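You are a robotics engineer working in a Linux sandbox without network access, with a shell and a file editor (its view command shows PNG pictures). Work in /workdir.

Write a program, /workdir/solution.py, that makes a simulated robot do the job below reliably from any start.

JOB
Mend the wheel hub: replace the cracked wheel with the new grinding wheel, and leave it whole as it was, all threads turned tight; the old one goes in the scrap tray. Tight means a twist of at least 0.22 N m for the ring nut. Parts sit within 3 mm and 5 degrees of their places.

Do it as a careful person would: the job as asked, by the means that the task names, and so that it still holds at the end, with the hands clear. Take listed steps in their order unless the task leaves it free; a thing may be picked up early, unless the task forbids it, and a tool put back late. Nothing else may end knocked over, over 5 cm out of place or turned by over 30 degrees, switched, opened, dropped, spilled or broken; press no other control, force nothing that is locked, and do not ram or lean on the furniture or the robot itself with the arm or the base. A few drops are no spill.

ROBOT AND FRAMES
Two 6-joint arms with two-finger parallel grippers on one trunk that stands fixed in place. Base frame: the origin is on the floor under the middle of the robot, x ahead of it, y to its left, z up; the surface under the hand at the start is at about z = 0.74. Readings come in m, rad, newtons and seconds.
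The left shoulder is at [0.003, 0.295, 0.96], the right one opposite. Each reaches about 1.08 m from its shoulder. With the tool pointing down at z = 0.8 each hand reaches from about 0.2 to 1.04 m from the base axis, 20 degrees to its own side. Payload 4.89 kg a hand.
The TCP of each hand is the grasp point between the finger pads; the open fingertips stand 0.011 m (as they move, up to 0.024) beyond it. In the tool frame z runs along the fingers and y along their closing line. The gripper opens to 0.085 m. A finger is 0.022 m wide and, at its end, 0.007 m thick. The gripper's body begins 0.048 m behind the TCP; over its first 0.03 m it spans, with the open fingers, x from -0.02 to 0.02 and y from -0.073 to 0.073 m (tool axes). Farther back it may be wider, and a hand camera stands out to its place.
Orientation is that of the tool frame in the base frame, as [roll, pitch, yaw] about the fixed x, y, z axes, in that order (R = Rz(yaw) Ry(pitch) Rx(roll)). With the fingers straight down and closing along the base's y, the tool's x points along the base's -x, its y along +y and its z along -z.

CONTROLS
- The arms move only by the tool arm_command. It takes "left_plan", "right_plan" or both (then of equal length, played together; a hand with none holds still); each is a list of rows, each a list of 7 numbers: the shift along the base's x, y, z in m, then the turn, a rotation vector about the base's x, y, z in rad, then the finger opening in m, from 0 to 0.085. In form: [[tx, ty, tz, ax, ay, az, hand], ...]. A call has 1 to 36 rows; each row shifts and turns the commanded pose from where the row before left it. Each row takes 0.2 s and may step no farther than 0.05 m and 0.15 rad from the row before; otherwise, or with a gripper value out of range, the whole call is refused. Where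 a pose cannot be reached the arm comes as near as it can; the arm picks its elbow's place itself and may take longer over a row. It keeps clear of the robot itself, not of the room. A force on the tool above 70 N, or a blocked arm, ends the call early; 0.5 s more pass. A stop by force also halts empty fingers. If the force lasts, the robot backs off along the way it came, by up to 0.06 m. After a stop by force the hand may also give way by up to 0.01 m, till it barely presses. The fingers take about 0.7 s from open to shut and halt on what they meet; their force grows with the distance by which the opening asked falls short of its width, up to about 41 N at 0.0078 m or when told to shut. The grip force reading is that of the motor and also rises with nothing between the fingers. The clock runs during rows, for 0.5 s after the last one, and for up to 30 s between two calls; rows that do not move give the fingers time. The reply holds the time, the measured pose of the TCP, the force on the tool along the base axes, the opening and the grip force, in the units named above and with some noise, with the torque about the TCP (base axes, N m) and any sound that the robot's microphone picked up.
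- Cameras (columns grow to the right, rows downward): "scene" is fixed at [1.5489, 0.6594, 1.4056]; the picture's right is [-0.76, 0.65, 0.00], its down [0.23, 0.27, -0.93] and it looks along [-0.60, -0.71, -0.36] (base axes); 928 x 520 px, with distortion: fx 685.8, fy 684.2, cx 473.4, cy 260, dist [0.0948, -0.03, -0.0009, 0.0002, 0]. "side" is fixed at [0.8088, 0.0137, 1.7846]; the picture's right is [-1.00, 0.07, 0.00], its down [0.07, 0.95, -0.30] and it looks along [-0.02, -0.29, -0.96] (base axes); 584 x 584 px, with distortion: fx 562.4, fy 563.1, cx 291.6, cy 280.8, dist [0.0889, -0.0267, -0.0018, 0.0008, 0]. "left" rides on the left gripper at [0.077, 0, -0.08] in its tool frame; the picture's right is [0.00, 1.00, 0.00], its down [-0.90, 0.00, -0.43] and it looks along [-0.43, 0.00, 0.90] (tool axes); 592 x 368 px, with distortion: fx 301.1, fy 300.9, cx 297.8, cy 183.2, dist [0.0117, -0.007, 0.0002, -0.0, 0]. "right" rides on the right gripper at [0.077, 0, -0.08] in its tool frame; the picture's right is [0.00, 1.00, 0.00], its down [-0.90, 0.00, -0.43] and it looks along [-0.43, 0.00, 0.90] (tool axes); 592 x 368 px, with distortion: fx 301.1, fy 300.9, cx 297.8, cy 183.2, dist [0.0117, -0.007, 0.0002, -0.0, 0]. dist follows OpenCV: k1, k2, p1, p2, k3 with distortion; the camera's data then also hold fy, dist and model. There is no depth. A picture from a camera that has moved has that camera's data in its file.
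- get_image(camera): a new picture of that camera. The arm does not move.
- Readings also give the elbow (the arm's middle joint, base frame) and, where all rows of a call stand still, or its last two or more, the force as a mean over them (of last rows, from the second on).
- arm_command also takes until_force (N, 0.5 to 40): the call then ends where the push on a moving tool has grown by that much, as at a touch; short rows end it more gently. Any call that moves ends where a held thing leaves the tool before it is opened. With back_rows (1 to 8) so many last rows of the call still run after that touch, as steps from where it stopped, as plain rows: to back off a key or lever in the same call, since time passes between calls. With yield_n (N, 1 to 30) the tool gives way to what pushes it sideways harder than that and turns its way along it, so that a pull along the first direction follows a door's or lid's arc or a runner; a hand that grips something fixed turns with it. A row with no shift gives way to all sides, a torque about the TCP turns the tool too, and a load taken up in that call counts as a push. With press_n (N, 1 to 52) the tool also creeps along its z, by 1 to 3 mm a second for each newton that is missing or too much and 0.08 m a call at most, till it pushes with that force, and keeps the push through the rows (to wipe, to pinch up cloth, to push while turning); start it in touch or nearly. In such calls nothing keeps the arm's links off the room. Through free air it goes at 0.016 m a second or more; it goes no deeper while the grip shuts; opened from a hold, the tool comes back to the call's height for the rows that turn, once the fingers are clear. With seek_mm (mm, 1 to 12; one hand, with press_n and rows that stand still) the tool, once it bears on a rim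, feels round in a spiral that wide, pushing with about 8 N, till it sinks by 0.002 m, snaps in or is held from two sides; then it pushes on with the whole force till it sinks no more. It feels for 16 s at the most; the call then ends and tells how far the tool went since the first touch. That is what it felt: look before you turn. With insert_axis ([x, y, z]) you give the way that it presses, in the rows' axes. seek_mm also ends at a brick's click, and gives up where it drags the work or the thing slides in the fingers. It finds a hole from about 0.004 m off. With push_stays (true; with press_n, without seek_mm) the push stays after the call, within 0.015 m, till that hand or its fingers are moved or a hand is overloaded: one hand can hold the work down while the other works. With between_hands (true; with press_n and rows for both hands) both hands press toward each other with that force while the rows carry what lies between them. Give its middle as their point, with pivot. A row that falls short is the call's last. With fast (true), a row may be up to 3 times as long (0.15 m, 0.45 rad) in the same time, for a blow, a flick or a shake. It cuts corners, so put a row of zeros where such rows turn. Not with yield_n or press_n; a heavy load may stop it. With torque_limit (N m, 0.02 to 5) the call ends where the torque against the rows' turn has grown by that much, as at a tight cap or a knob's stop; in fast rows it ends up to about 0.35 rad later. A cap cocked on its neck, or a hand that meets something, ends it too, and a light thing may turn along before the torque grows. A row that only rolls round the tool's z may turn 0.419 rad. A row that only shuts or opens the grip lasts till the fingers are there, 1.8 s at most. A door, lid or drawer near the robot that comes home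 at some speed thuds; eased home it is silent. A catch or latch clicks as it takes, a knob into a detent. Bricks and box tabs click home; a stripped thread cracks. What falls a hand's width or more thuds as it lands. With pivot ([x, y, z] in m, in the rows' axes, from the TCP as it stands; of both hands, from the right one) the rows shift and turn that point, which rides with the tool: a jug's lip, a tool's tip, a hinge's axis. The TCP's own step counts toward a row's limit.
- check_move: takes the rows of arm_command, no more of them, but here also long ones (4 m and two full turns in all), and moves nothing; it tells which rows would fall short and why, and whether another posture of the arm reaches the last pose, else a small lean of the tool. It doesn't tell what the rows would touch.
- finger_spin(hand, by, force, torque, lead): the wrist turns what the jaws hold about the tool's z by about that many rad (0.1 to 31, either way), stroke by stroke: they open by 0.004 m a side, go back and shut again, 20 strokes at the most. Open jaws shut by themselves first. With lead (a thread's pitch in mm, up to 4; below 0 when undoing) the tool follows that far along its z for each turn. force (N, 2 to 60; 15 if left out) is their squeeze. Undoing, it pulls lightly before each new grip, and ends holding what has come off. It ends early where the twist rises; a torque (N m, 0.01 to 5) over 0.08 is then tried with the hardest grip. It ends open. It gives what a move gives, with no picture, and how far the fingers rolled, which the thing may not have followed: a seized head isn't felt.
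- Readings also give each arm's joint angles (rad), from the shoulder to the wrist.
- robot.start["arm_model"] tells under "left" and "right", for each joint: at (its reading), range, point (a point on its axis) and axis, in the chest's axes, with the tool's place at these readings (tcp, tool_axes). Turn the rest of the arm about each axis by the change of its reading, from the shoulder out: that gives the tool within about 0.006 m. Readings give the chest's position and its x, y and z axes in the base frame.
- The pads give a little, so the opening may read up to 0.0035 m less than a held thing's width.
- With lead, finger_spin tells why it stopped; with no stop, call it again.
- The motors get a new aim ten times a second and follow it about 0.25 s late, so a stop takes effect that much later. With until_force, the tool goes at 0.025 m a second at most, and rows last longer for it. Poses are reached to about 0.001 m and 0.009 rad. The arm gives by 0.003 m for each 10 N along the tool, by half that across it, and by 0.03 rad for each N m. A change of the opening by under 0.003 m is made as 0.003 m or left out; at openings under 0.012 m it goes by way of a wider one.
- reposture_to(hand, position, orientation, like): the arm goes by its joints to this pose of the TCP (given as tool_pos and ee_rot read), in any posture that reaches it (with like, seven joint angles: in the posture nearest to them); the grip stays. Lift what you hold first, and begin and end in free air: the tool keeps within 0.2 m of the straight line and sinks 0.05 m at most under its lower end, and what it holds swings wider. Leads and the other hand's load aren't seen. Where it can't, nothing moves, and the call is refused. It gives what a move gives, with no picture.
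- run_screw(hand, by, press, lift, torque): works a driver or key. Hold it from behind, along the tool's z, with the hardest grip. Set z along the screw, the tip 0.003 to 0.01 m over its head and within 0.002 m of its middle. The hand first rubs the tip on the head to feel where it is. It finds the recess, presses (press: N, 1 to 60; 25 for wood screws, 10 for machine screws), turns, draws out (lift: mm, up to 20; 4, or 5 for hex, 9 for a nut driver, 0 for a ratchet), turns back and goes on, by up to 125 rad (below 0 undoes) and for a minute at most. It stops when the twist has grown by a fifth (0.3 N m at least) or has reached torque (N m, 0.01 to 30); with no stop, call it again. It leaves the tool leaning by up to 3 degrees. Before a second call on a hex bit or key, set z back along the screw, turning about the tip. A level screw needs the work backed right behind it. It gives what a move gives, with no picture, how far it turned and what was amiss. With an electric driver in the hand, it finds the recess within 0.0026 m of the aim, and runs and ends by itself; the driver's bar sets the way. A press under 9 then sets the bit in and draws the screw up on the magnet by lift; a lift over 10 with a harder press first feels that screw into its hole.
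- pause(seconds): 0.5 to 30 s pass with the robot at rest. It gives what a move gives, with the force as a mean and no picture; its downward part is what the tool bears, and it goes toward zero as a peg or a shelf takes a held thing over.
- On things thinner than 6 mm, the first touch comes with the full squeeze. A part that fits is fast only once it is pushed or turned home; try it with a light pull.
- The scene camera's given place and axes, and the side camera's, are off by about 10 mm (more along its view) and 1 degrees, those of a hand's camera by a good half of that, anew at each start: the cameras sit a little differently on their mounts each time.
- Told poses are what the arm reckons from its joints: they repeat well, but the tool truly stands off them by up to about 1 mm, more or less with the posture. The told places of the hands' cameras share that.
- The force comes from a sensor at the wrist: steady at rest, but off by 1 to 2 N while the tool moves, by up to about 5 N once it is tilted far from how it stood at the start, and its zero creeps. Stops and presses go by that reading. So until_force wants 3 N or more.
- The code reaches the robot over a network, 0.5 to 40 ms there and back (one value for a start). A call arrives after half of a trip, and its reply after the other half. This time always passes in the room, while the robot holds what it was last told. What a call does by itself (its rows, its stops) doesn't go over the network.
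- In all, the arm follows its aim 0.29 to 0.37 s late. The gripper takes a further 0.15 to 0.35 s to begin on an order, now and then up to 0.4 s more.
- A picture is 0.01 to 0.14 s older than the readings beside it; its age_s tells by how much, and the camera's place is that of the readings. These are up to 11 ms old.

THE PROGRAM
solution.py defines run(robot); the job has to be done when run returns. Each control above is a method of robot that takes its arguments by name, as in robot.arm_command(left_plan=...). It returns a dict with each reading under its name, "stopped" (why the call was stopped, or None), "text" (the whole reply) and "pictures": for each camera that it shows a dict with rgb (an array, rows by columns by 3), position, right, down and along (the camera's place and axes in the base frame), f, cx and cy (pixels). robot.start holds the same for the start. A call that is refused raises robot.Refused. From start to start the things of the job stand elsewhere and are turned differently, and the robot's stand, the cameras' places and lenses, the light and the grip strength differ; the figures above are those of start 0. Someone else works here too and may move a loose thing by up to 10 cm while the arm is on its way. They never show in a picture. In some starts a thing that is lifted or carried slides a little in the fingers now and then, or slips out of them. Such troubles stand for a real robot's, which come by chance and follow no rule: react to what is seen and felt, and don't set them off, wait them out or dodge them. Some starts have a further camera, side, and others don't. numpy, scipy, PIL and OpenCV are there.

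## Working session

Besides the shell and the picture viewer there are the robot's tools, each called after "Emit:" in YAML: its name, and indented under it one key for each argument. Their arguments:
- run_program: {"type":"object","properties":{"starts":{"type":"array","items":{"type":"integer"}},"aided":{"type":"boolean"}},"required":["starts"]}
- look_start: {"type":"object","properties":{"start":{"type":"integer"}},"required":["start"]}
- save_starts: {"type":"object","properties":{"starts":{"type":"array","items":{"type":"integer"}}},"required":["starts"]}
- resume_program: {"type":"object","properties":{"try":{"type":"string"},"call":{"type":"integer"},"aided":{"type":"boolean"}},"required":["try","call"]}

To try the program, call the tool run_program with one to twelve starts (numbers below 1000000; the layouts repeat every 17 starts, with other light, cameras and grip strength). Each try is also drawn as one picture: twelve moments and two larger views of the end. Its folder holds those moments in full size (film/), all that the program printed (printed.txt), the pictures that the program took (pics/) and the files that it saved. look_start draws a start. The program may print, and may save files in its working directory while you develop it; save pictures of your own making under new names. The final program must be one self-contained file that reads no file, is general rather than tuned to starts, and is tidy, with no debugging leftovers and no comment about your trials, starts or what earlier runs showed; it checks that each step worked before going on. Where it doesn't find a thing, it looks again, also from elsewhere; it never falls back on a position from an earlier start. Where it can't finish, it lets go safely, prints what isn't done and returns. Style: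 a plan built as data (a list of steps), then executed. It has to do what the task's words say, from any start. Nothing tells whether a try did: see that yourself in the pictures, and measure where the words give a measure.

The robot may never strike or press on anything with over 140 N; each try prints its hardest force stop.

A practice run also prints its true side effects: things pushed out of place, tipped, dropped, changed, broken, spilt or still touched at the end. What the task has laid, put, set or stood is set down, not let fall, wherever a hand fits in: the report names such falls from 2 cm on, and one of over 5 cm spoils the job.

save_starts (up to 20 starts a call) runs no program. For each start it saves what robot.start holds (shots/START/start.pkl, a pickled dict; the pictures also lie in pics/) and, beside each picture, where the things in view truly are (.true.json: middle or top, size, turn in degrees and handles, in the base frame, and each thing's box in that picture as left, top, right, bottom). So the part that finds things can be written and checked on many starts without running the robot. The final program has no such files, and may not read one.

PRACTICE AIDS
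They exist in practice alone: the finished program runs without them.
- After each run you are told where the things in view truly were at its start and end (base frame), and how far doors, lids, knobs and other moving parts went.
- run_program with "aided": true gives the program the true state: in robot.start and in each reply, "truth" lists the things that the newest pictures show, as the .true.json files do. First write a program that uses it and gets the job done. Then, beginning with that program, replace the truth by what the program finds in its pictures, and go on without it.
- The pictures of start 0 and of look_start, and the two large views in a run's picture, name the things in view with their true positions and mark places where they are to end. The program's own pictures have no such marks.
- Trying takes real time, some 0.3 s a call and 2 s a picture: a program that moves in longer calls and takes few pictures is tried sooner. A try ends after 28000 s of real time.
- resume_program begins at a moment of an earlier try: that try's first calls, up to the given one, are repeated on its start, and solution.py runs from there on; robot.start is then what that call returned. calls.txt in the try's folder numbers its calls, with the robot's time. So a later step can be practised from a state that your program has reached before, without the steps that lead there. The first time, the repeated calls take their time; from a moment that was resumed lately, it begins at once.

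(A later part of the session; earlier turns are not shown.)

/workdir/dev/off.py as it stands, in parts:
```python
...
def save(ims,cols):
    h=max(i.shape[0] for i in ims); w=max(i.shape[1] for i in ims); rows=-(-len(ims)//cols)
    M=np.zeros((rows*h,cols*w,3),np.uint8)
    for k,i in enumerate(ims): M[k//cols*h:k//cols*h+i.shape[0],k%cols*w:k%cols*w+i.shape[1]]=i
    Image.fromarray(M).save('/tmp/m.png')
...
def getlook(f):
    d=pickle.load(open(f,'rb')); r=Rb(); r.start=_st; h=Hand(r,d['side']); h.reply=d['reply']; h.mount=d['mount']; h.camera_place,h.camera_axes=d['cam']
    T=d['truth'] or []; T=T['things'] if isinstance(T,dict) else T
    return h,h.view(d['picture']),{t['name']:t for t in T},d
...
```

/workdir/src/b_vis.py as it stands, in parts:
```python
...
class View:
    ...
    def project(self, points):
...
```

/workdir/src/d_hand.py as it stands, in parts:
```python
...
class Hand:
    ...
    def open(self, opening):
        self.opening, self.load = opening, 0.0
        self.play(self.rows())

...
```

```bash
cd /workdir && sed -n 521,1020p src/e_job.py
```

```text
        y = hand.tool[:, 1]
        hand.settle(at(self.hub, z + grip_height(NUT)), downward(np.arctan2(-y[0], y[1])))
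        hand.open(opening)
        if abs(hand.width - NUT.width) > .004:
            raise Trouble("the nut isn't between the fingers")

    def nut_is_caught(self):
        return self.hand.feel_to(self.hand.place[2] + .006, 6, .002)

    def unscrew(self):
        hand, z = self.hand, NUT.seat
        hand.open(NUT.width + .015)
        if not self.reach_down(at(self.hub, z + grip_height(NUT)), self.down):
            raise Trouble("the fingers don't get round the nut")
        for _ in range(12):
            self.regrip_nut(z, STROKE)
            rise = PITCH * STROKE / np.pi
            hand.play(hand.roll_rows(-STROKE, rise))
            z += rise
            if not self.nut_is_caught():
                hand.load, self.thread_top = NUT.width, z
                self.lift_off(NUT, 8)
                hand.play(hand.roll_rows(0))
                return
        raise Trouble("the nut doesn't come off")

    def remove_nut(self):
        self.with_part(NUT, self.unscrew, lambda: self.set_aside(NUT))

    def start_nut(self):
        """Set the nut on the thread and turn it till it has caught."""
        hand = self.hand
        self.with_part(NUT, lambda: self.pick_up(NUT),
                       lambda: self.bring_to_spindle(NUT, self.thread_top))
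        hand.play(hand.roll_rows(STROKE), press_n=4, torque_limit=.3)
        z = self.thread_top - PITCH / 2
        for _ in range(4):
            self.regrip_nut(z, -STROKE)
            hand.play(hand.roll_rows(STROKE), press_n=4, torque_limit=.3)
            if self.nut_is_caught():
                self.nut_height = z - PITCH * STROKE / np.pi
                return
            hand.feel_to(z - .004 + grip_height(NUT), 3, .002)
        raise Trouble("the nut doesn't catch on the thread")

    def tighten_nut(self):
        hand, z = self.hand, self.nut_height
        for _ in range(12):
            self.regrip_nut(z, -STROKE, NUT.width - .004)
            sink = PITCH * STROKE / np.pi
            stopped = hand.play(hand.roll_rows(STROKE, -sink, .16), torque_limit=.2)
            z = max(z - sink, NUT.seat)
            if stopped and self.snug(z):
                hand.opening = NUT.width + .015
                hand.play(hand.rows() + hand.roll_rows(0))
                if self.push_home(NUT.seat + NUT.shape.height, .031, 4):
                    return
                raise Trouble("the nut is tight above its seat")
        raise Trouble("the nut doesn't get tight")

    def snug(self, z):
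        """Turn the nut in small steps, reading the twist; tells whether it got tight."""
        hand = self.hand
        self.regrip_nut(z, -1)
        for _ in range(25):
            hand.play(hand.rows(spin=-.04 * UP, count=2) + hand.rows(count=2))
            twist = hand.reading("torque")[2]
            if twist > TWIST:
                print(f"The nut holds a twist of {twist:.2f} N m.")
                return True
        return False

    # ------------------------------------------------------------ the wheels

    def pinch_pose(self, foot, yaw, pitch, tips, rise=0.0, aside=0.0):
        """The hand with its fingertips that far from the middle of a wheel."""
        tool = sideways(yaw, np.radians(pitch), self.front)
        middle = foot + UP * (WHEEL.height / 2 + rise)
        return middle - tips * heading(yaw) + tool @ [aside, 0, -fingertip(WHEEL.height)], tool

    def gap_to_back(self, points):
        """From points to what may lean at the back of the bench."""
        before = (points - self.hub) @ heading(self.row + np.pi / 2) * self.front
        return .82 * (before + .11) + .57 * (points[:, 2] - BENCH)

    def gap_to_things(self, points):
        """From points to the tray, the hub, the stand and the back of the bench."""
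        return np.min([self.gap_to_tray(points),
                       gap_to_post(points, self.hub, .012, SPINDLE_TOP),
                       gap_to_post(points, self.hub, FLANGE.shape.radius, WHEEL_SEAT),
                       gap_to_box(points, self.hub, self.row, .06, BENCH + .012),
                       gap_to_post(points, self.spare, STAND_RADIUS, STAND_TOP),
                       self.gap_to_back(points)], axis=0)

    def clearance(self, poses, opening, level=True):
        """The least gap between the arm and the things on the bench over these poses."""
        least = ROOM
        for place, tool in poses:
            joints = self.hand.arm.joints(place, tool, level)
            if joints is None:
                return -1.0
            balls = self.hand.arm.balls(joints, opening)
            points, radii = balls[:, :3], balls[:, 3]
            least = min(least, (self.gap_to_things(points) - radii).min(),
                        2 * (points[:, 2] - BENCH - radii).min(),
                        (joints[3] - .17) * .15, (2.72 - opening - abs(joints[5])) * .1)
        return least

    def best_way(self, choices, poses_of, what):
        """The first choice that keeps the arm clear of things and of its limits, else the best."""
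        def works(choice):
            return not self.level or self.hand.reaches(*poses_of(*choice)[0])

        tight = []
        for choice in choices:
            poses, opening = poses_of(*choice)
            gap = self.clearance(between(poses, 2), opening)
            if gap >= ROOM and works(choice):
                return choice
            if -.008 < gap < ROOM:
                tight.append((gap, choice))
        for _, choice in sorted(tight, reverse=True):
            if works(choice):
                return choice
        raise Trouble(f"there is no way for the hand to {what}")

    def yaws(self, step, barred=()):
        """Headings from the robot's side of the row, those nearest to a slant first."""
        slants = sorted(np.arange(-10, 80, step), key=lambda slant: abs(slant - 35))
        yaws = [self.row - self.front * np.radians(slant) for slant in slants]
        return [yaw for yaw in yaws if all(abs(yaw - other) > .02 for other in barred)]

    def hub_way(self, yaw):
        return [self.pinch_pose(self.hub, yaw, *stage) for stage in (
            (15, .087, .12), (15, .087, .02), (15, .087), (15, .062), (9, .049), (0, PINCH),
            (0, PINCH, .10))]

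    def spare_way(self, yaw, pitch):
        slope = np.radians(pitch)
        rise = .0175 / np.cos(slope) - (WHEEL.radius - PINCH) * np.tan(slope) - .0105
        way = [self.pinch_pose(self.spare, yaw, pitch, *stage) for stage in (
            (.16, .15), (.078, .09, .034), (.078, rise + .005, .034), (.062, rise + .002, .017),
            (PINCH, rise), (PINCH, .03))]
        return way + [self.pinch_pose(self.spare - .06 * heading(self.row), yaw, pitch, PINCH, .11)]

    def tray_way(self, yaw):
        """Poses and openings that set the wheel's far edge down and let its near edge follow."""
        way = []
        for pitch, opening, edge, back in ((24, .014, .16, 0), (24, .014, .061, 0), (24, .032, .061, 0),
                                           (36, .05, .051, 0), (48, .066, .042, 0), (60, .07, .033, 0),
                                           (60, .07, .033, .016), (60, .07, .12, .016)):
            tool = sideways(yaw, np.radians(pitch), self.front)
            span = np.sqrt((2 * WHEEL.radius) ** 2 - min(edge, .061) ** 2)
            rim = self.tray + (WHEEL.radius - .005 - span - back) * heading(yaw) + edge * UP
            way.append((rim + (WHEEL.radius - PINCH - fingertip(opening)) * tool[:, 2]
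                        + opening / 2 * tool[:, 1] * np.sign(tool[2, 1]), tool, opening))
        return way

    def change_posture(self, level):
        """Go into the posture for level fingers, or into that for fingers down."""
        hand = self.hand
        if level == self.level:
            return
        downs = [(self.on_row(self.hub, -back, 0, 1.05), self.down) for back in (.3, .2, .38)]
        levels = [(self.on_row(self.hub, -.1, 0, 1.05),
                   sideways(self.row - self.front * slant, .2, self.front))
                  for slant in (0, .2, .4, .6, .8, 1.0)]
        levels = [pose for pose in levels
                  if self.clearance(between([pose, self.hub_way(self.hub_yaw)[0]], 7), .03) > 0]
        starts, ends = (downs, levels) if level else (levels, downs)
        for start in starts:
            way = (at(hand.place, max(hand.place[2], .95)), None), start
            if hand.arm.joints(*start, self.level) is not None and hand.reaches(*way):
                hand.travel(*way)
                if hand.reposture(ends, level):
                    self.level = level
                    return
        raise Trouble("the arm can't change its posture")

    def check_tray(self):
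        self.hop(self.on_row(self.tray, -.05, 0, 1.05), self.down)
        if not self.update_tray(self.hand.look(), .4):
            _, self.tray, self.tray_yaw = self.sight(lambda view: find_tray(view, self.hub, .45))

    def plan_hub_way(self, barred):
        self.hub_yaw, = self.best_way([(yaw,) for yaw in self.yaws(1.5, barred)],
                                      lambda yaw: (self.hub_way(yaw), .03), "reach the hub's wheel")
        return self.hub_way(self.hub_yaw)

    def scrap_old_wheel(self):
        self.check_tray()
        for _ in range(3):
            with suppress(Lost):
                self.take_old_wheel()
                return self.lay_in_tray()
            if not self.retrieve_wheel(old=True):
                return
        raise Trouble("the old wheel keeps slipping out")

    def fit_new_wheel(self):
        for _ in range(3):
            with suppress(Lost):
                self.fetch_new_wheel()
                return self.mount_new_wheel()
            if self.retrieve_wheel(old=False):
                return
        raise Trouble("the new wheel keeps slipping out")

    def slide_in(self, way):
        """Feel along a way round a wheel's rim; tells whether it was free, and else backs out."""
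        hand = self.hand
        hand.settle(*way[0])
        for count, pose in enumerate(way[1:]):
            if hand.feel(*pose, 8, .005):
                for back in way[count::-1]:
                    hand.feel(*back, 12, .005)
                return False
        return True

    def take_old_wheel(self):
        hand, barred = self.hand, []
        self.plan_hub_way(barred)
        hand.open(.03)
        self.change_posture(True)
        for _ in range(3):
            way = self.plan_hub_way(barred)
            hand.go(*way[0])
            if self.slide_in(way[1:6]):
                break
            barred.append(self.hub_yaw)
        else:
            raise Trouble("the fingers don't get round the old wheel")
        hand.settle(*way[5])
        if not hand.grasp(WHEEL.height):
            raise Trouble("the old wheel isn't between the fingers")
        self.lift_wheel(OVER_SPINDLE - WHEEL_SEAT)
        hand.go(*way[6])

    def lay_in_tray(self):
        hand = self.hand
        for _ in range(3):
            yaw, = self.best_way([(yaw,) for yaw in self.yaws(5)], lambda yaw: (
                [pose[:2] for pose in self.tray_way(yaw)], .03), "reach the tray")
            hand.go(*self.tray_way(yaw)[0][:2])
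            before = self.tray
            self.update_tray(hand.look(), .25)
            if apart(before, self.tray) < .008:
                break
        way = self.tray_way(yaw)
        hand.go(way[1][0] + .018 * UP, way[1][1])
        hand.feel_to(way[1][0][2] - .008, 3, .002)
        hand.load = 0.0
        for place, tool, hand.opening in way[2:]:
            hand.play(hand.way([(place, tool)], .008, .05) + hand.rows())
        hand.go(hand.place + .06 * UP)
        if self.spot_wheel(hand.look(), self.tray, .06, TRAY_FLOOR) is None:
            raise Lost("the old wheel isn't seen in the tray")

    def lift_wheel(self, by):
        hand = self.hand
        z = hand.place[2] + by
        for _ in range(3):
            if not hand.feel_to(z, 15, .005):
                return
            hand.play(hand.rows(count=2), yield_n=2)
        raise Trouble("the wheel is stuck")

    def face_new_wheel(self, barred):
        """Bring the level hand before the new wheel and measure it; gives the yaw and pitch."""
        hand = self.hand
        for _ in range(3):
            choice = self.best_way([(yaw, pitch) for pitch in (8, 10, 12) for yaw in self.yaws(2, barred)],
                                   lambda *choice: (self.spare_way(*choice), .035), "reach the new wheel")
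            before, views = self.spare, []
            for stage in (0, 1):
                hand.go(*self.spare_way(*choice)[stage])
                views.append(hand.look())
                self.spare = self.spot_wheel(views[-1], self.spare, .13, STAND_TOP, self.spare)
                if apart(before, self.spare) > .008:
                    break
            else:
                self.spare, _, _, share = fit(views, WHEEL, self.spare, (.005, .005, 0))
                if share > .55:
                    return choice
        raise Lost("the new wheel isn't seen on its stand")

    def fetch_new_wheel(self):
        hand, barred = self.hand, []
        hand.open(.035)
        self.change_posture(True)
        for _ in range(3):
            yaw, pitch = self.face_new_wheel(barred)
            way = self.spare_way(yaw, pitch)
            if self.slide_in(way[1:5]):
                break
            barred.append(yaw)
        else:
            raise Trouble("the fingers don't get round the new wheel")
        hand.open(.022)
        hand.opening = 0.0
        hand.play(hand.rows(.007 * UP, count=4) + hand.rows(count=3))
        if not hand.grasp(WHEEL.height):
            raise Trouble("the new wheel isn't between the fingers")
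        self.lift_wheel(.022)
        hand.go(*way[6])

    def wheel_in_hand(self):
        """How far the wheel has slid out of the pinch, as the hand camera sees it."""
        hand = self.hand
        held = hand.place + (fingertip(WHEEL.height) + PINCH) * hand.tool[:, 2]
        return edge_on(hand.look(), WHEEL.radius, held, hand.tool[:, 2]) * hand.tool[:, 2]

    def mount_new_wheel(self):
        hand, way = self.hand, self.hub_way(self.hub_yaw)
        place, tool = way[5]
        hand.go(*way[6])
        for _ in range(3):
            over = place + (OVER_SPINDLE - WHEEL_SEAT) * UP
            hand.settle(over - self.wheel_in_hand(), tool)
            if self.lower_onto_spindle(place[2], .012):
                break
            self.lift_wheel(over[2] - hand.place[2])
        else:
            raise Trouble("the new wheel doesn't go onto the spindle")
        self.leave_wheel(way)
        self.change_posture(False)
        self.seat_wheel()

    def leave_wheel(self, way):
        """Draw the fingers off the wheel on the hub, which may be on its seat or still above it."""
        hand = self.hand
        proud = np.clip(hand.place[2] - way[5][0][2], 0, .008)
        hand.open(.03 + proud)
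        for rise in proud / 2, 0, proud + .003:
            if not any(hand.feel(place + rise * UP, tool, 8, .005) for place, tool in way[4:1:-1]):
                if hand.feel(*way[1], 8, .005):
                    break
                return hand.go(*way[0])
        raise Trouble("the fingers don't get clear of the wheel")

    def seat_wheel(self):
        if not self.push_home(FLANGE.seat, .05, 12):
            raise Trouble("the wheel doesn't sit at its height")

    # ------------------------------------------------------------ a lost wheel

    def retrieve_wheel(self, old):
        """Find a lost wheel; tells whether it is on the hub.

        From anywhere else the old one is brought to the tray, the new one back to its stand.
        """
        print(f"The {'old' if old else 'new'} wheel isn't where it should be; looking for it.")
        hand, near = self.hand, at(self.hand.place, BENCH)
        if self.level:
            near = at(near + .07 * hand.tool[:, 2], BENCH)
            hand.feel_to(max(hand.place[2], .93), 8, .005)
            self.change_posture(False)
        if old:
            self.check_tray()
        for _ in range(5):
            hand.open(.08)
            views, foot, lean = self.locate_wheel(near, old)
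            if apart(foot, self.hub) < .025:
                self.seat_wheel()
                return True
            if old and self.in_tray(foot) or not old and self.on_stand(foot, lean):
                return False
            with suppress(Lost):
                if self.take_by_wall(views, foot, lean):
                    self.put_wheel(self.tray if old else self.spare)
            near = at(hand.place, BENCH)
        raise Trouble("the wheel can't be put right")

    def in_tray(self, foot):
        return foot[2] < TRAY_FLOOR + .005 and gap_to_box(foot[None], self.tray, self.tray_yaw,
                                                          TRAY_HALF, 1.0)[0] < -.06

    def on_stand(self, foot, lean):
        return np.linalg.norm(foot - self.spare) < .006 and np.linalg.norm(lean) < .06

    def locate_wheel(self, near, old):
        """Two views of the old or the new wheel, with its foot and lean."""
        for point in near, self.hub, self.tray, self.spare:
            views = [self.look_down(at(point, BENCH), .28, swing) for swing in (1.4, -1.4)]
            views = [view for view in views if view]
            fits = [fit(views, WHEEL, foot, (.02, .02, .02), lean, reaches=(12, 8, 5, 3, 2))
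                    for view in views for foot, lean in label_poses(view)]
            for foot, lean, _, share in sorted(fits, key=lambda found: -found[3]):
                other = self.on_stand(foot, lean) if old else self.in_tray(foot)
                if share > .55 and not other:
                    return views, foot, lean
        raise Trouble("the wheel is nowhere to be seen")

    @staticmethod
    def wall_pose(foot, lean, yaw, side, skew):
        """One finger in a wheel's bore, that on the tool's given side at its rim."""
        tilt = leaning(lean)
        tool = tilt @ downward(yaw) @ turn([0, skew, 0])
        depth = (.010 - .008 * abs(np.sin(skew))) / np.cos(skew)
        bore = foot + WHEEL.height * tilt[:, 2]
        return bore + tool @ [0, side * (WHEEL.radius - WALL / 2), depth - fingertip(WALL)], tool

    def wall_grip(self, foot, lean):
        """The yaw, side and skew that take a wheel by its wall with the most room."""
        def worth(yaw, side, skew):
            place, tool = self.wall_pose(foot, lean, yaw, side, skew)
            finger = place + np.array([[x, side * .048, z] for x in (-.011, .011)
                                       for z in (.01, -.02, -.05)]) @ tool.T
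            way = [(place + shift, tool) for shift in (-.07 * tool[:, 2], 0, .015 * UP)]
            gap = min(self.clearance(way, .08, False), self.gap_to_things(finger).min())
            return gap - .01 * abs(skew) - .001 * abs(yaw - self.row)

        grips = [(self.row + swing, side, skew) for swing in np.linspace(-2.4, 2.4, 17)
                 for side in (-1, 1) for skew in np.linspace(-.75, .75, 11)]
        for value, grip in sorted(((worth(*grip), grip) for grip in grips), reverse=True)[:30]:
            place, tool = self.wall_pose(foot, lean, *grip)
            way = self.hop_way(place - .07 * tool[:, 2], tool) + [(place, tool)]
            if value > -.04 and self.hand.reaches(*way):
                return grip
        raise Trouble("the hand can't get at the wheel")

    def take_by_wall(self, views, foot, lean):
        """Pick up a wheel that lies or leans; tells whether it is held."""
        hand = self.hand
        hand.go(at(foot + (hand.arm.base - foot) * .2, 1.0), self.down)
        grip = self.wall_grip(foot, lean)
        place, tool = self.wall_pose(foot, lean, *grip)
        back = -.07 * tool[:, 2]
        self.hop(place + back, tool)
        foot, lean, _, share = fit(views + [hand.look()], WHEEL, foot, (.005, .005, .005), lean)
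        if share < .55:
            return False
        place, tool = self.wall_pose(foot, lean, *grip)
        hand.settle(place + .4 * back, tool)
        if hand.feel(place, tool, 6, .004) or not hand.grasp(WALL):
            hand.open(.08)
            hand.go(place + back, tool)
            return False
        self.held = tool.T @ (foot - hand.place), tool.T @ leaning(lean)[:, 2]
        from_hub = at(foot - self.hub, 0) * max(.125 / apart(foot, self.hub) - 1, 0)
        for shift in .012 * UP, back + from_hub:
            hand.feel(place + shift, None, 20, .005)
        return True

    def put_wheel(self, foot):
        """Lay a wheel that is held by its wall down there, as level as the arm's reach allows."""
        hand = self.hand
        line = np.linspace(hand.place + hand.tool @ self.held[0], foot, 20)
        high = (SPINDLE_TOP if any(apart(point, self.hub) < .11 for point in line) else foot[2]) + .05
        hand.go(at(hand.place, max(hand.place[2], high + .03)))
        offset, normal = self.held
        seen, lean, _, share = fit([hand.look()], WHEEL, hand.place + hand.tool @ offset,
                                   (.01, .01, .01), lean_of(hand.tool @ normal),
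                                   reaches=(24, 16, 12, 8, 5, 3, 2))
        if share > .55:
            offset, normal = hand.tool.T @ (seen - hand.place), hand.tool.T @ leaning(lean)[:, 2]
        level = leaning(-lean_of(hand.tool @ normal)) @ hand.tool
        for tilt in np.arange(0, .5, .05):
            for roll in sorted(np.linspace(-2.8, 2.8, 29), key=abs):
                tool = self.outward(foot, tilt) @ turn(roll * UP) @ level
                place = foot + STAND_RADIUS * np.sin(tilt) * UP - tool @ offset
                way = [(place + (high - foot[2]) * UP, tool), (place + .025 * UP, tool),
                       (place - .005 * UP, tool)]
                if self.clearance(way[:2], WALL, False) > .006 and hand.reaches(*way):
                    hand.travel(*way[:2])
                    hand.settle(*way[1])
                    hand.feel(*way[2], 4, .002)
                    hand.open(.08)
                    return hand.go(hand.place - .06 * tool[:, 2])
        raise Trouble("there is no way to lay the wheel down")

    # ------------------------------------------------------------ the end

    def inspect(self):
        hand = self.hand
        hand.go(hand.place + .04 * UP)
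        hand.open(.085)
        hand.go(self.on_row(self.hub, -.1, .06, 1.05), downward(self.row - self.front * np.pi / 2))
        view = hand.look()
        if not any(score > .5 for score, _ in search(view, HUB, self.hub, .004, 1)):
            raise Trouble("the hub doesn't look whole")
        self.update_tray(view, .2)
        if self.spot_wheel(view, self.tray, .04, TRAY_FLOOR) is None:
            raise Trouble("the old wheel isn't seen in the tray")

    def let_go(self):
        """Set down whatever is held, where it is, and lift the hand clear."""
        hand = self.hand
        failures = Trouble, self.robot.Refused
        with suppress(*failures):
            while hand.load and hand.place[2] > BENCH and not hand.feel_to(hand.place[2] - .02):
                pass
        with suppress(*failures):
            hand.open(min(hand.load + .014, .085) if hand.load else max(hand.width, .014))
        with suppress(*failures):
            hand.feel(hand.place - .04 * hand.tool[:, 2], None, 6, .005)
        with suppress(*failures):
            hand.feel_to(max(hand.place[2], 1.0), 6, .005)
```

```bash
cd /workdir && cat dev/tail.py | head -120; cat dev/x_back.py; cat dev/s2.sh; ls runs | tail -20
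```

```text
# ---- dev logging
import pickle, sys, traceback
np.set_printoptions(precision=4, suppress=True, linewidth=220)
_LOG=open('log.txt','w'); _n=[0]
def _log(*a): print(*a,file=_LOG,flush=True)
def _tr(r,pre='   T'):
    T=r.get('truth')
    if T:
        T=T['things'] if isinstance(T,dict) else T
        _log(pre,'; '.join(f"{t['name'][:9]} {t.get('centre')} t{t.get('tilt')}" for t in T if t['name'] not in('leaflet','hub tray')))
_play=Hand.play
def play(self,rows,**o):
    f=sys._getframe(1); names=[]
    while f and len(names)<3: names.append(f.f_code.co_name); f=f.f_back
    try: return _play(self,rows,**o)
    finally:
        L=self.reply; h=self.side
        extra=[l[:200] for l in L['text'].split('\n') if not l.startswith(('left_','right_','t:','chest')) and 'joints allow' not in l and 'the force on the tool changed' not in l]
        _log(f"{L['t']:.1f} {'<'.join(names):34s} p={self.place} F={L[h+'_contact_force']} Tz={L[h+'_torque'][2]} w={self.width} {'STOP' if L['stopped'] else ''}",o or '',extra or '')
Hand.play=play
def look(self):
    r=self.robot.get_image(camera=self.side); v=self.view(r['pictures'][self.side]); _n[0]+=1
    _log('LOOK',_n[0],sys._getframe(1).f_code.co_name,sys._getframe(2).f_code.co_name); _tr(r)
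    pickle.dump(dict(picture=r['pictures'][self.side],reply={k:x for k,x in self.reply.items() if k not in('pictures','arm_model')},side=self.side,mount=self.mount,truth=r.get('truth'),who=sys._getframe(1).f_code.co_name,cam=(self.camera_place,self.camera_axes),load=self.load),open(f'look{_n[0]:02d}.pkl','wb'))
    return v
Hand.look=look
def _wrap(name):
    f=globals()[name]
    def g(*a,**k):
        r=f(*a,**k); _log('  ',name,[np.round(x,4) if not isinstance(x,tuple) else (round(x[0],2),x[1]) for x in r]); return r
    globals()[name]=g
for _x in('fit','search','find_tray'): _wrap(_x)
_wih=Job.wheel_in_hand
def wheel_in_hand(self):
    r=_wih(self); _log('  WHEEL SLIDE',r); return r
Job.wheel_in_hand=wheel_in_hand
_reaches=Hand.reaches
def reaches(self,*p):
    r=_reaches(self,*p)
    if not r: _log('  NOREACH',sys._getframe(1).f_code.co_name,[q[0] for q in p])
    return r
Hand.reaches=reaches
_bw=Job.best_way
def best_way(self,c,f,what):
    r=_bw(self,c,f,what); _log('  WAY',what,np.degrees(r[0]-self.row).round(1),r[1:],round(self.clearance(between(f(*r)[0],2),f(*r)[1]),4)); return r
Job.best_way=best_way
_lw=Job.locate_wheel
def locate_wheel(self,*a):
    r=_lw(self,*a); _log('  WHEEL AT',r[1]+leaning(r[2])[:,2]*.007,'tilt',np.degrees(np.linalg.norm(r[2])).round(1)); return r
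Job.locate_wheel=locate_wheel
def _step(name,step):
    def g(job,*a):
        _log('==',name)
        try: step(job,*a)
        except Exception: _log(traceback.format_exc()); raise
        if name.startswith('find the new'): _log('  hub',job.hub,'spare',job.spare,'tray',job.tray,job.tray_yaw,'row',job.row,'spots',list(job.spots.values()),'mount',job.hand.mount)
    return g
PLAN=[(n,_step(n,s),*a) for n,s,*a in PLAN]

# ---- fault injection: drop each small part near a rim of the tray
import random
_rng=random.Random(); _done=set(); _carry=Job.carry
def carry(self,part,place,z):
    key=(part.name,apart(place,self.hub)<.01)
    if key not in _done and _WHEN(key):
        _done.add(key); hand=self.hand
        a,b=at(hand.place,0),at(place,0)
        line=np.r_[np.linspace(a,at(self.tray,0),100),np.linspace(at(self.tray,0),b,100)]; g=gap_to_box(line+BENCH*UP,self.tray,self.tray_yaw,TRAY_HALF,5)
        ok=np.flatnonzero(abs(g)<part.shape.radius)
        if _rng.random()<.15: ok=np.arange(10,150)
        if key[1] and _rng.random()<.4: ok=np.arange(20,195)
        k=_rng.choice(list(ok))
        lift=grip_height(part)
        pts=np.r_[line[:k:9],line[k:k+1]]
        ow=FLANGE.seat+.024
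        hs=np.interp([apart(p,self.hub) for p in pts],[.06,.09,.125,.17],[OVER_SPINDLE,ow,ow,OVER_TRAY])
        way=[at(p,h+lift) for p,h in zip(pts,hs)]
        hand.travel((way[0],None),*[(p,self.down) for p in way])
        hand.open(part.width+.006); hand.play(hand.rows(count=3))
        _log('INJECT',part.name,hand.place)
        hand.opening=0; hand.play(hand.rows(.02*UP,count=2)); hand.load=part.width; hand.check_load()
    return _carry(self,part,place,z)
Job.carry=carry
_pose=resting_pose
def resting_pose(*a):
    r=_pose(*a); _log('  POSE',r and (r[0],np.degrees(np.arccos(r[1][2])).round())); return r
def _soft(name,step):
    def g(job,*a):
        try: step(job,*a)
        except Trouble as e:
            print('FAILED',name,e); job.let_go()
    return g
_WHEN=lambda key: key[1] or key[0]=='nut'

_gp=Job.grip_pose
def grip_pose(self,part,middle,axis,width,barred):
    p,t=_gp(self,part,middle,axis,width,barred); _log('  GRIP lean',np.degrees(np.arccos(np.clip(-t[2,2],-1,1))).round(),'skew',np.degrees(np.arccos(np.clip(-t[:,2]@axis,-1,1))).round(),'room',round(self.room(part,middle,p,t,width),4)); return p,t
Job.grip_pose=grip_pose
N=22 python3 /workdir/dev/sum2.py $1 | sed 's/open<grasp<pick_up \[[^]]*\]/grasp/; s/np.float64//; s/^ *//; s/POSE (([^)]*), (\([0-9]*\).0))/POSE \1/; s/feel<put_right<pick_up.*/put/; s/\.0 / /g; s/\(INJECT [a-z]*\).*/\1/' | uniq -c | sed 's/^ *1 //' | cut -c1-110 | awk '/^##|INJECT/{printf "\n%s",$0; next}{printf " | %s",$0}' | sed 's/GRIP //g; s/(look [0-9]*)//g; s/  */ /g; s/\[[-0-9., ]*\] w=/w=/g'
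033_start0
033_start3
033_start5
033_start7
033_start8
033_start9
034_start1
034_start10
034_start13
034_start14
034_start15
034_start16
034_start2
034_start3
035_start0
035_start10
035_start11
035_start14
035_start3
035_start5
```

```bash
cd /workdir && ls runs/035_start3; grep -n "STEP\|step" runs/035_start3/log.txt | head -30; tail -40 runs/035_start3/log.txt | cut -c1-220
```

```text
calls.txt
film
film.png
log.txt
look01.pkl
look02.pkl
look03.pkl
look04.pkl
look05.pkl
look06.pkl
look07.pkl
look08.pkl
look09.pkl
look10.pkl
look11.pkl
look12.pkl
look13.pkl
look14.pkl
look15.pkl
look16.pkl
look17.pkl
look18.pkl
look19.pkl
look20.pkl
look21.pkl
look22.pkl
look23.pkl
look24.pkl
look25.pkl
look26.pkl
look27.pkl
look28.pkl
look29.pkl
look30.pkl
look31.pkl
look32.pkl
look33.pkl
look34.pkl
pics
printed.txt
solution.py
553:    try: step(job,*a)
   fit [array([0.7268, 0.1862, 0.74  ]), array([-0.0504, -0.0029]), array([0., 0., 0., 0., 0., 0.]), np.float64(0.8797)]
   fit [array([0.7268, 0.1869, 0.7547]), array([3.0936, 0.0085]), array([0., 0., 0., 0., 0., 0.]), np.float64(0.887)]
   fit [array([0.7268, 0.1869, 0.7547]), array([3.0925, 0.0161]), array([0., 0., 0., 0., 0., 0.]), np.float64(0.8944)]
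  POSE (array([0.7268, 0.1866, 0.7477]), np.float64(180.0))
709.9 open<pick_up<<lambda>              p=[0.7272 0.1865 0.9173] F=[-0.3, -0.4, -1.0] Tz=-0.01 w=0.0521   
  GRIP lean 0.0 skew 0.0 room 0.0098
711.0 travel<hop<reach_down              p=[0.7261 0.1865 0.8868] F=[-0.7, 0.7, 0.8] Tz=0.0 w=0.0521   
712.1 travel<go<settle                   p=[0.7275 0.1867 0.8868] F=[-0.8, 0.9, -0.2] Tz=-0.01 w=0.0521   
713.1 travel<go<settle                   p=[0.7263 0.1867 0.888 ] F=[0.0, -0.1, -0.1] Tz=-0.01 w=0.0521   
714.2 travel<go<settle                   p=[0.7271 0.1867 0.8863] F=[-0.1, 0.3, -0.4] Tz=-0.01 w=0.0521   
719.9 feel<reach_down<pick_up            p=[0.7277 0.1869 0.7664] F=[0.1, 0.1, 0.5] Tz=-0.01 w=0.0521  {'until_force': 8} 
720.9 travel<go<settle                   p=[0.7264 0.1863 0.7655] F=[0.7, 0.2, 0.0] Tz=-0.01 w=0.0521   
722.0 travel<go<settle                   p=[0.7264 0.1864 0.7655] F=[0.4, 0.0, -0.7] Tz=-0.01 w=0.0521   
723.0 travel<go<settle                   p=[0.7277 0.187  0.7644] F=[-0.9, -0.4, -0.3] Tz=0.0 w=0.0521   
725.1 open<grasp<pick_up                 p=[0.7278 0.1869 0.7644] F=[-0.5, -0.8, -0.3] Tz=-0.01 w=0.041   
728.6 travel<carry<carry                 p=[0.8063 0.2546 0.9197] F=[-1.1, -0.3, -1.6] Tz=-0.01 w=0.041   
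LOOK 34 in_hand bring_to_spindle
   T grinding  [0.806, 0.255, 0.817] t0; outer fla [0.806, 0.254, 0.834] t0; thrust wa [0.806, 0.255, 0.847] t0; ring nut [0.805, 0.254, 0.902] t180; nose cap [0.439, 0.026, 0.748] t0; cracked w [0.637, 0.081, 0.751] t0;
   fit [array([0.8064, 0.2546, 0.8947]), array([0., 0.]), array([0., 0., 0., 0., 0., 0.]), np.float64(0.8953)]
732.1 feel<feel_to<lower_onto_spindle    p=[0.8065 0.2548 0.8816] F=[-0.6, -0.7, -0.9] Tz=0.0 w=0.041  {'until_force': 4} 
734.8 start_nut<g<run                    p=[0.8057 0.2545 0.8742] F=[-0.4, 0.3, 3.4] Tz=0.01 w=0.0407  {'press_n': 4, 'torque_limit': 0.3} 
739.1 regrip_nut<start_nut<g             p=[0.8059 0.2544 0.8723] F=[0.7, -0.2, -1.0] Tz=-0.01 w=0.0562   
740.1 travel<go<settle                   p=[0.8061 0.2543 0.8866] F=[-0.1, 0.4, -1.9] Tz=-0.02 w=0.0562   
741.2 travel<go<settle                   p=[0.8063 0.2551 0.8856] F=[0.3, 0.2, -1.2] Tz=-0.02 w=0.0562   
742.2 travel<go<settle                   p=[0.8063 0.255  0.8857] F=[0.2, 0.1, -1.2] Tz=-0.01 w=0.0562   
744.3 open<regrip_nut<start_nut          p=[0.8063 0.2547 0.888 ] F=[-0.1, 0.8, 5.1] Tz=-0.02 w=0.0201   
Traceback (most recent call last):
  File "solution.py", line 1860, in g
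    try: step(job,*a)
         ~~~~^^^^^^^^
  File "solution.py", line 1312, in start_nut
    self.regrip_nut(z, -STROKE)
    ~~~~~~~~~~~~~~~^^^^^^^^^^^^
  File "solution.py", line 1279, in regrip_nut
    raise Trouble("the nut isn't between the fingers")
<run_path>.Trouble: the nut isn't between the fingers

746.4 open<let_go<run                    p=[0.8062 0.2547 0.8881] F=[0.5, 0.3, 0.4] Tz=-0.01 w=0.0201   
748.9 feel<let_go<run                    p=[0.8063 0.2543 0.9259] F=[0.6, -0.4, -0.9] Tz=-0.02 w=0.0198  {'until_force': 6} 
752.5 feel<feel_to<let_go                p=[0.806  0.2542 0.9991] F=[-0.4, 0.1, -0.8] Tz=-0.02 w=0.0198  {'until_force': 6} 
```

```bash
cd /workdir && cat dev/off.py; grep -n "LOOK\|POSE\|INJECT\|==" runs/035_start3/log.txt | cut -c1-120 | tail -50; cat dev/t19.py
```

```text
import sys,json,glob,time,pickle,os
import numpy as np, cv2
from PIL import Image
np.set_printoptions(precision=4,suppress=True,linewidth=200)
import types
S=types.ModuleType('S'); sys.modules['S']=S
exec(''.join(open(f).read() for f in sorted(glob.glob('/workdir/src/[a-e]_*.py'))),S.__dict__)
from S import *
def load(f):
    d=json.load(open(f[:-4]+'.json')); d['rgb']=np.array(Image.open(f).convert('RGB')); return d
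def draw(v,shape,foot,lean=(0,0),sc=2,crop=None,img=None):
    im=img if img is not None else cv2.resize(np.clip(v.soft*1.3*(0.6+0.4*v.clear[...,None]),0,255).astype(np.uint8),None,fx=sc,fy=sc,interpolation=cv2.INTER_CUBIC)
    _,px,_,sh=outline(v,shape,np.array(foot),48,turn([*lean,0]))
    for p in px[sh]: cv2.circle(im,tuple(np.rint((p+.5)*sc-.5).astype(int)),1,(0,255,0),-1)
    if crop:
        c=px.mean(0)*sc; im=np.pad(im,((crop,crop),(crop,crop),(0,0)))[int(c[1])+crop//2:int(c[1])+crop//2+crop,int(c[0])+crop//2:int(c[0])+crop//2+crop]
    return np.ascontiguousarray(im)
def save(ims,cols):
    h=max(i.shape[0] for i in ims); w=max(i.shape[1] for i in ims); rows=-(-len(ims)//cols)
    M=np.zeros((rows*h,cols*w,3),np.uint8)
    for k,i in enumerate(ims): M[k//cols*h:k//cols*h+i.shape[0],k%cols*w:k%cols*w+i.shape[1]]=i
    Image.fromarray(M).save('/tmp/m.png')
def truth(f):
    T=json.load(open(f)); T=T['things'] if isinstance(T,dict) else T
    return {t['name']:t for t in T}
class Rb: pass
_st=pickle.load(open('/workdir/shots/0/start.pkl','rb'))
def getlook(f):
    d=pickle.load(open(f,'rb')); r=Rb(); r.start=_st; h=Hand(r,d['side']); h.reply=d['reply']; h.mount=d['mount']; h.camera_place,h.camera_axes=d['cam']
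    T=d['truth'] or []; T=T['things'] if isinstance(T,dict) else T
    return h,h.view(d['picture']),{t['name']:t for t in T},d
NAMES={'outer flange':FLANGE,'thrust washer':WASHER,'ring nut':NUT,'nose cap':CAP}
20:LOOK 3 calibrate g
24:LOOK 4 calibrate g
32:== find the new wheel, the tray and room on the bench
50:LOOK 5 survey g
56:LOOK 6 survey g
60:== take the cap off
75:== unscrew the nut
136:LOOK 7 look_down locate
144:LOOK 8 look_down confirm
148:LOOK 9 look_down confirm
154:  POSE (array([0.7697, 0.2072, 0.8325]), np.float64(180.0))
169:== take the washer off
181:== take the flange off
196:== lay the cracked wheel in the scrap tray
198:LOOK 10 check_tray scrap_old_wheel
221:LOOK 11 lay_in_tray scrap_old_wheel
233:LOOK 12 lay_in_tray scrap_old_wheel
237:== put the new wheel on
241:LOOK 13 face_new_wheel fetch_new_wheel
246:LOOK 14 face_new_wheel fetch_new_wheel
260:LOOK 15 wheel_in_hand wheel_in_hand
277:== put the flange on
280:LOOK 16 look_down locate
298:INJECT flange [0.6959 0.1454 0.8395]
302:LOOK 17 look_down locate
310:LOOK 18 look_down confirm
314:LOOK 19 look_down confirm
320:  POSE (array([0.6931, 0.1433, 0.7742]), np.float64(0.0))
330:LOOK 20 in_hand bring_to_spindle
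339:== put the washer on
342:LOOK 21 look_down locate
360:INJECT washer [ 0.6072 -0.0007  0.81  ]
364:LOOK 22 look_down locate
372:LOOK 23 look_down confirm
376:LOOK 24 look_down confirm
395:  POSE (array([ 0.6058, -0.0008,  0.7571]), np.float64(160.0))
411:LOOK 25 look_down locate
419:LOOK 26 look_down confirm
423:LOOK 27 look_down confirm
442:  POSE (array([ 0.58  , -0.0528,  0.7561]), np.float64(29.0))
459:LOOK 28 look_down locate
474:LOOK 29 in_hand bring_to_spindle
485:== start the nut
488:LOOK 30 look_down locate
506:INJECT nut [0.7103 0.1599 0.8599]
510:LOOK 31 look_down locate
518:LOOK 32 look_down confirm
522:LOOK 33 look_down confirm
528:  POSE (array([0.7268, 0.1866, 0.7477]), np.float64(180.0))
541:LOOK 34 in_hand bring_to_spindle
from off import *
for run,ns,name in [('033_start9',None,'outer flange'),('033_start8',None,'nose cap')]:
    d=f'/workdir/runs/{run}'; part=NAMES[name]
    L=[l for l in open(d+'/log.txt').read().split('\n') if l.startswith(('LOOK','=='))]
    on=False; pair=[]
    for l in L:
        if l.startswith('=='): on=name.split()[1] in l; continue
        if not on: continue
        if 'confirm' not in l: pair=[]; continue
        pair.append(int(l.split()[1]))
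        if len(pair)==2:
            looks=[getlook(f'{d}/look{n:02d}.pkl') for n in pair]; n0=pair[0]; pair=[]
            vs=[x[1] for x in looks]; T=looks[1][2].get(name)
            dist=T and apart(T['centre'],looks[1][0].place)
            if not T or dist>.04: print(run,n0,'far',looks[1][0].place); continue
            h=search(vs[1],part.shape,at(looks[1][0].place,looks[1][0].place[2]-.12),.03,1)
            f0=S.fit; sh=[]
            def fit2(*a,**k): r=f0(*a,**k); sh.append(round(r[3],2)); return r
            S.fit=fit2; r=resting_pose(vs,part.shape,h[0][1]); S.fit=f0
            print(run,n0,T['centre'],T['tilt'],h,r,sh,flush=True)
```

```bash
cd /workdir/dev && rm -f /tmp/m.png && cat > t20.py <<'E'
from off import *
ims=[]
def crop(f,name,c=110,sc=3):
    h,v,T,d=getlook(f); t=T[name]; p=v.project(np.array(t['centre'],float)); rgb=np.asarray(d['picture']['rgb'])[...,:3]
    rgb=np.pad(rgb,((c,c),(c,c),(0,0))); x,y=(np.rint(p).astype(int)+c)
    im=rgb[y-c//2:y+c//2,x-c//2:x+c//2].astype(np.float32); im=np.clip(255*(im/np.percentile(im,97))**.7,0,255).astype(np.uint8)
    im=cv2.resize(im,None,fx=sc,fy=sc,interpolation=cv2.INTER_CUBIC); cv2.putText(im,f"{f[-22:-4]} t{t['tilt']}",(3,14),0,.45,(255,255,0),1); return im
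R='/workdir/runs/035_start3/'
for n in 8,9,30,32,33,34: ims.append(crop(R+f'look{n:02d}.pkl','ring nut'))
import re
R='/workdir/runs/031_start3/' if os.path.exists('/workdir/runs/031_start3') else sorted(glob.glob('/workdir/runs/031_*'))[0]+'/'
L=open(R+'log.txt').read().split('== start the nut')[1]
for n in re.findall(r'LOOK (\d+)',L)[:2]: ims.append(crop(R+f'look{int(n):02d}.pkl','ring nut'))
save(ims,4)
E
python3 t20.py
```

```text
(no output)
```

View /tmp/m.png

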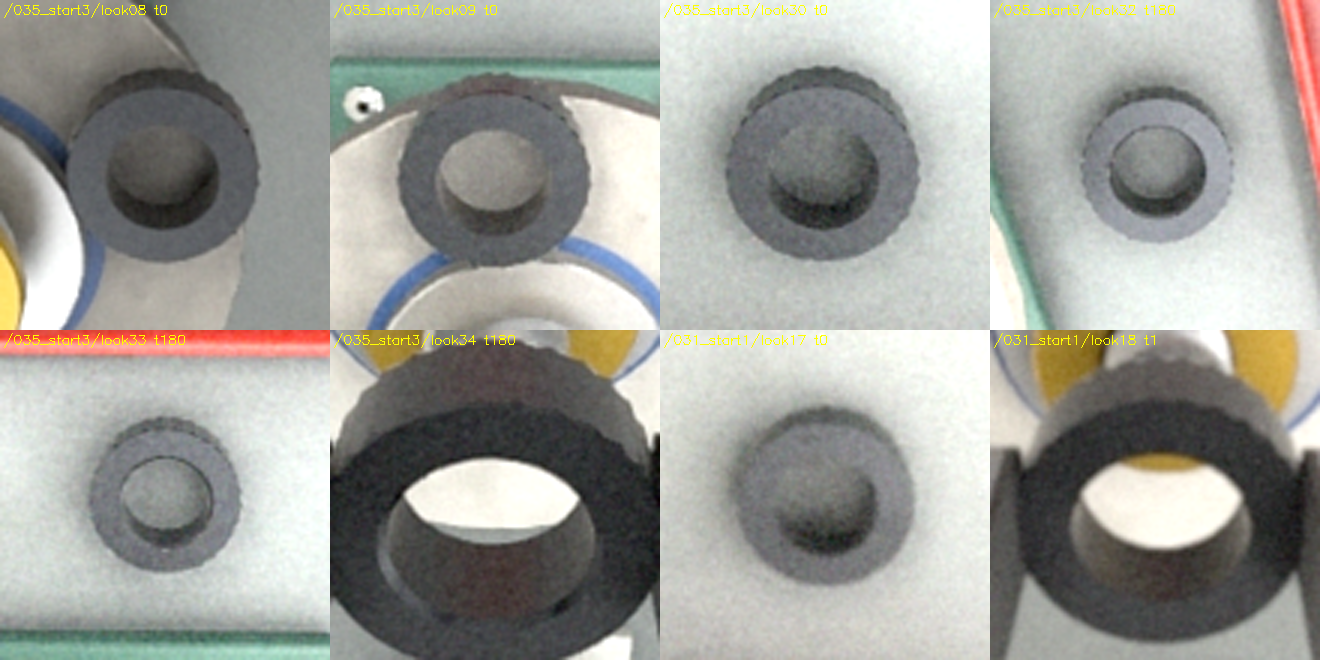

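```bash
cd /workdir && for s in 5 10; do echo "### $s"; awk '/INJECT nut/{n=NR} {l[NR]=$0} END{for(i=n;i<=NR&&i<n+60;i++)print l[i]}' runs/035_start$s/log.txt | grep -v "travel<\|  fit\|find_tray" | sed 's/.*\(ring nut [^;]*\);.*/   \1/; s/np.float64//g; s/array//g' | cut -c1-250 | head -30; done
```

```text
### 5
INJECT nut [ 0.4618 -0.2352  0.8137]
180.2 carry<set_aside<<lambda>           p=[ 0.4614 -0.2351  0.8343] F=[0.1, 0.5, -0.6] Tz=-0.01 w=0.0   
181.9 open<locate<pick_up                p=[ 0.4614 -0.2351  0.8344] F=[0.1, 0.6, -0.5] Tz=0.0 w=0.0853   
LOOK 7 look_down locate
   ring nut [0.479, -0.235, 0.751] t180
   search [(0.87, ([ 0.4794, -0.2344,  0.74  ])), (0.39, ([ 0.5994, -0.3671,  0.74  ])), (0.38, ([ 0.3781, -0.1484,  0.74  ])), (0.31, ([ 0.5754, -0.3591,  0.74  ]))]
   search [(0.85, ([ 0.4747, -0.2351,  0.758 ])), (0.38, ([ 0.5927, -0.3618,  0.758 ])), (0.33, ([ 0.3774, -0.1478,  0.758 ])), (0.3, ([ 0.4654, -0.3524,  0.758 ]))]
   search [(0.42, ([ 0.6581, -0.2671,  0.824 ])), (0.41, ([ 0.6594, -0.2111,  0.824 ])), (0.36, ([ 0.4541, -0.2404,  0.824 ])), (0.35, ([ 0.6587, -0.2491,  0.824 ]))]
   search []
LOOK 8 look_down confirm
   ring nut [0.479, -0.235, 0.751] t180
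   search [(0.85, ([ 0.4794, -0.2331,  0.74  ]))]
LOOK 9 look_down confirm
   ring nut [0.479, -0.235, 0.751] t180
   search [(0.88, ([ 0.4801, -0.2344,  0.74  ]))]
  POSE (([ 0.4788, -0.2344,  0.752 ]), (180.0))
194.8 open<pick_up<<lambda>              p=[ 0.4794 -0.2332  0.8604] F=[0.0, 0.6, -0.3] Tz=0.01 w=0.0524   
  GRIP lean 0.0 skew 0.0 room 0.0171
201.8 feel<reach_down<pick_up            p=[ 0.4788 -0.2344  0.7691] F=[0.4, 0.5, -0.3] Tz=0.01 w=0.0524  {'until_force': 8} 
203.1 open<grasp<pick_up                 p=[ 0.4787 -0.2344  0.7691] F=[0.3, 0.4, -0.1] Tz=0.01 w=0.0409   
207.9 open<locate<pick_up                p=[ 0.4361 -0.2315  0.8134] F=[0.5, 0.6, 0.2] Tz=-0.01 w=0.0853   
LOOK 10 look_down locate
   ring nut [0.48, -0.234, 0.765] t90
   search [(0.37, ([ 0.3761, -0.1475,  0.74  ])), (0.36, ([ 0.5814, -0.3662,  0.74  ])), (0.32, ([ 0.5714, -0.3875,  0.74  ])), (0.29, ([ 0.4714, -0.3582,  0.74  ]))]
   search [(0.35, ([ 0.5648, -0.3635,  0.758 ])), (0.34, ([ 0.3768, -0.1488,  0.758 ])), (0.29, ([ 0.5461, -0.4148,  0.758 ])), (0.29, ([ 0.4628, -0.3542,  0.758 ]))]
   search [(0.36, ([ 0.6381, -0.2702,  0.824 ])), (0.34, ([ 0.5274, -0.3402,  0.824 ])), (0.29, ([ 0.6374, -0.2275,  0.824 ])), (0.27, ([ 0.5068, -0.3895,  0.824 ]))]
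   search []
LOOK 11 look_down confirm
   ring nut [0.48, -0.234, 0.765] t90
   search [(0.32, ([ 0.5928, -0.3628,  0.74  ]))]
### 10
INJECT nut [ 0.4982 -0.1844  0.8137]
726.3 carry<bring_to_spindle<<lambda>    p=[ 0.4979 -0.1843  0.834 ] F=[0.0, 0.2, -1.1] Tz=-0.02 w=0.0   
728.0 open<locate<pick_up                p=[ 0.4979 -0.1843  0.834 ] F=[0.1, 0.3, -0.8] Tz=-0.01 w=0.0851   
LOOK 29 look_down locate
   ring nut [0.523, -0.185, 0.765] t90
   search [(0.39, ([ 0.6112, -0.197 ,  0.74  ])), (0.36, ([ 0.5346, -0.1856,  0.74  ])), (0.3, ([ 0.6166, -0.377 ,  0.74  ])), (0.28, ([ 0.6359, -0.317 ,  0.74  ]))]
   search [(0.34, ([ 0.5292, -0.1856,  0.758 ])), (0.33, ([ 0.5986, -0.1976,  0.758 ])), (0.29, ([ 0.6192, -0.3136,  0.758 ])), (0.29, ([ 0.6059, -0.3683,  0.758 ]))]
   search [(0.37, ([ 0.6959, -0.1643,  0.824 ])), (0.34, ([ 0.6952, -0.2136,  0.824 ])), (0.3, ([ 0.6986, -0.1883,  0.824 ])), (0.28, ([ 0.5759, -0.2923,  0.824 ]))]
   search []
LOOK 30 look_down confirm
   ring nut [0.523, -0.185, 0.765] t90
   search [(0.36, ([ 0.6106, -0.201 ,  0.74  ]))]
LOOK 31 look_down confirm
   ring nut [0.523, -0.185, 0.765] t90
   search [(0.3, ([ 0.6086, -0.1983,  0.74  ]))]
  POSE None
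LOOK 32 look_down confirm
   ring nut [0.523, -0.185, 0.765] t90
   search [(0.18, ([ 0.5126, -0.1723,  0.74  ]))]
LOOK 33 look_down locate
   ring nut [0.523, -0.185, 0.765] t90
   search [(0.39, ([ 0.6119, -0.1996,  0.74  ])), (0.26, ([ 0.4846, -0.289 ,  0.74  ])), (0.26, ([ 0.4326, -0.0983,  0.74  ])), (0.24, ([ 0.4852, -0.2696,  0.74  ]))]
   search [(0.28, ([ 0.6066, -0.2036,  0.758 ])), (0.23, ([ 0.4839, -0.2763,  0.758 ])), (0.2, ([ 0.5146, -0.1843,  0.758 ])), (0.19, ([ 0.4926, -0.2556,  0.758 ]))]
   search [(0.26, ([ 0.3019, -0.1723,  0.824 ])), (0.21, ([ 0.3032, -0.1436,  0.824 ])), (0.19, ([ 0.3232, -0.1083,  0.824 ])), (0.19, ([ 0.3099, -0.2076,  0.824 ]))]
   search []
LOOK 34 look_down confirm
   ring nut [0.523, -0.185, 0.765] t90
   search [(0.22, ([ 0.5119, -0.3096,  0.74  ]))]
LOOK 35 look_down confirm
   ring nut [0.523, -0.185, 0.765] t90
```

```bash
cd /workdir/dev && rm -f /tmp/m.png && cat > t21.py <<'E'
from off import *
ims=[]
for f in ['035_start5/look10','035_start10/look29','035_start10/look32']:
    h,v,T,d=getlook('/workdir/runs/'+f+'.pkl'); rgb=np.asarray(d['picture']['rgb'])[...,:3].copy()
    p=v.project(np.array(T['ring nut']['centre'],float)); cv2.circle(rgb,tuple(p.astype(int)),45,(0,255,0),1)
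    ims+= [rgb, np.dstack([v.colours['dark']*255]*3).astype(np.uint8)]
save(ims,2)
E
python3 t21.py
```

```text
(no output)
```

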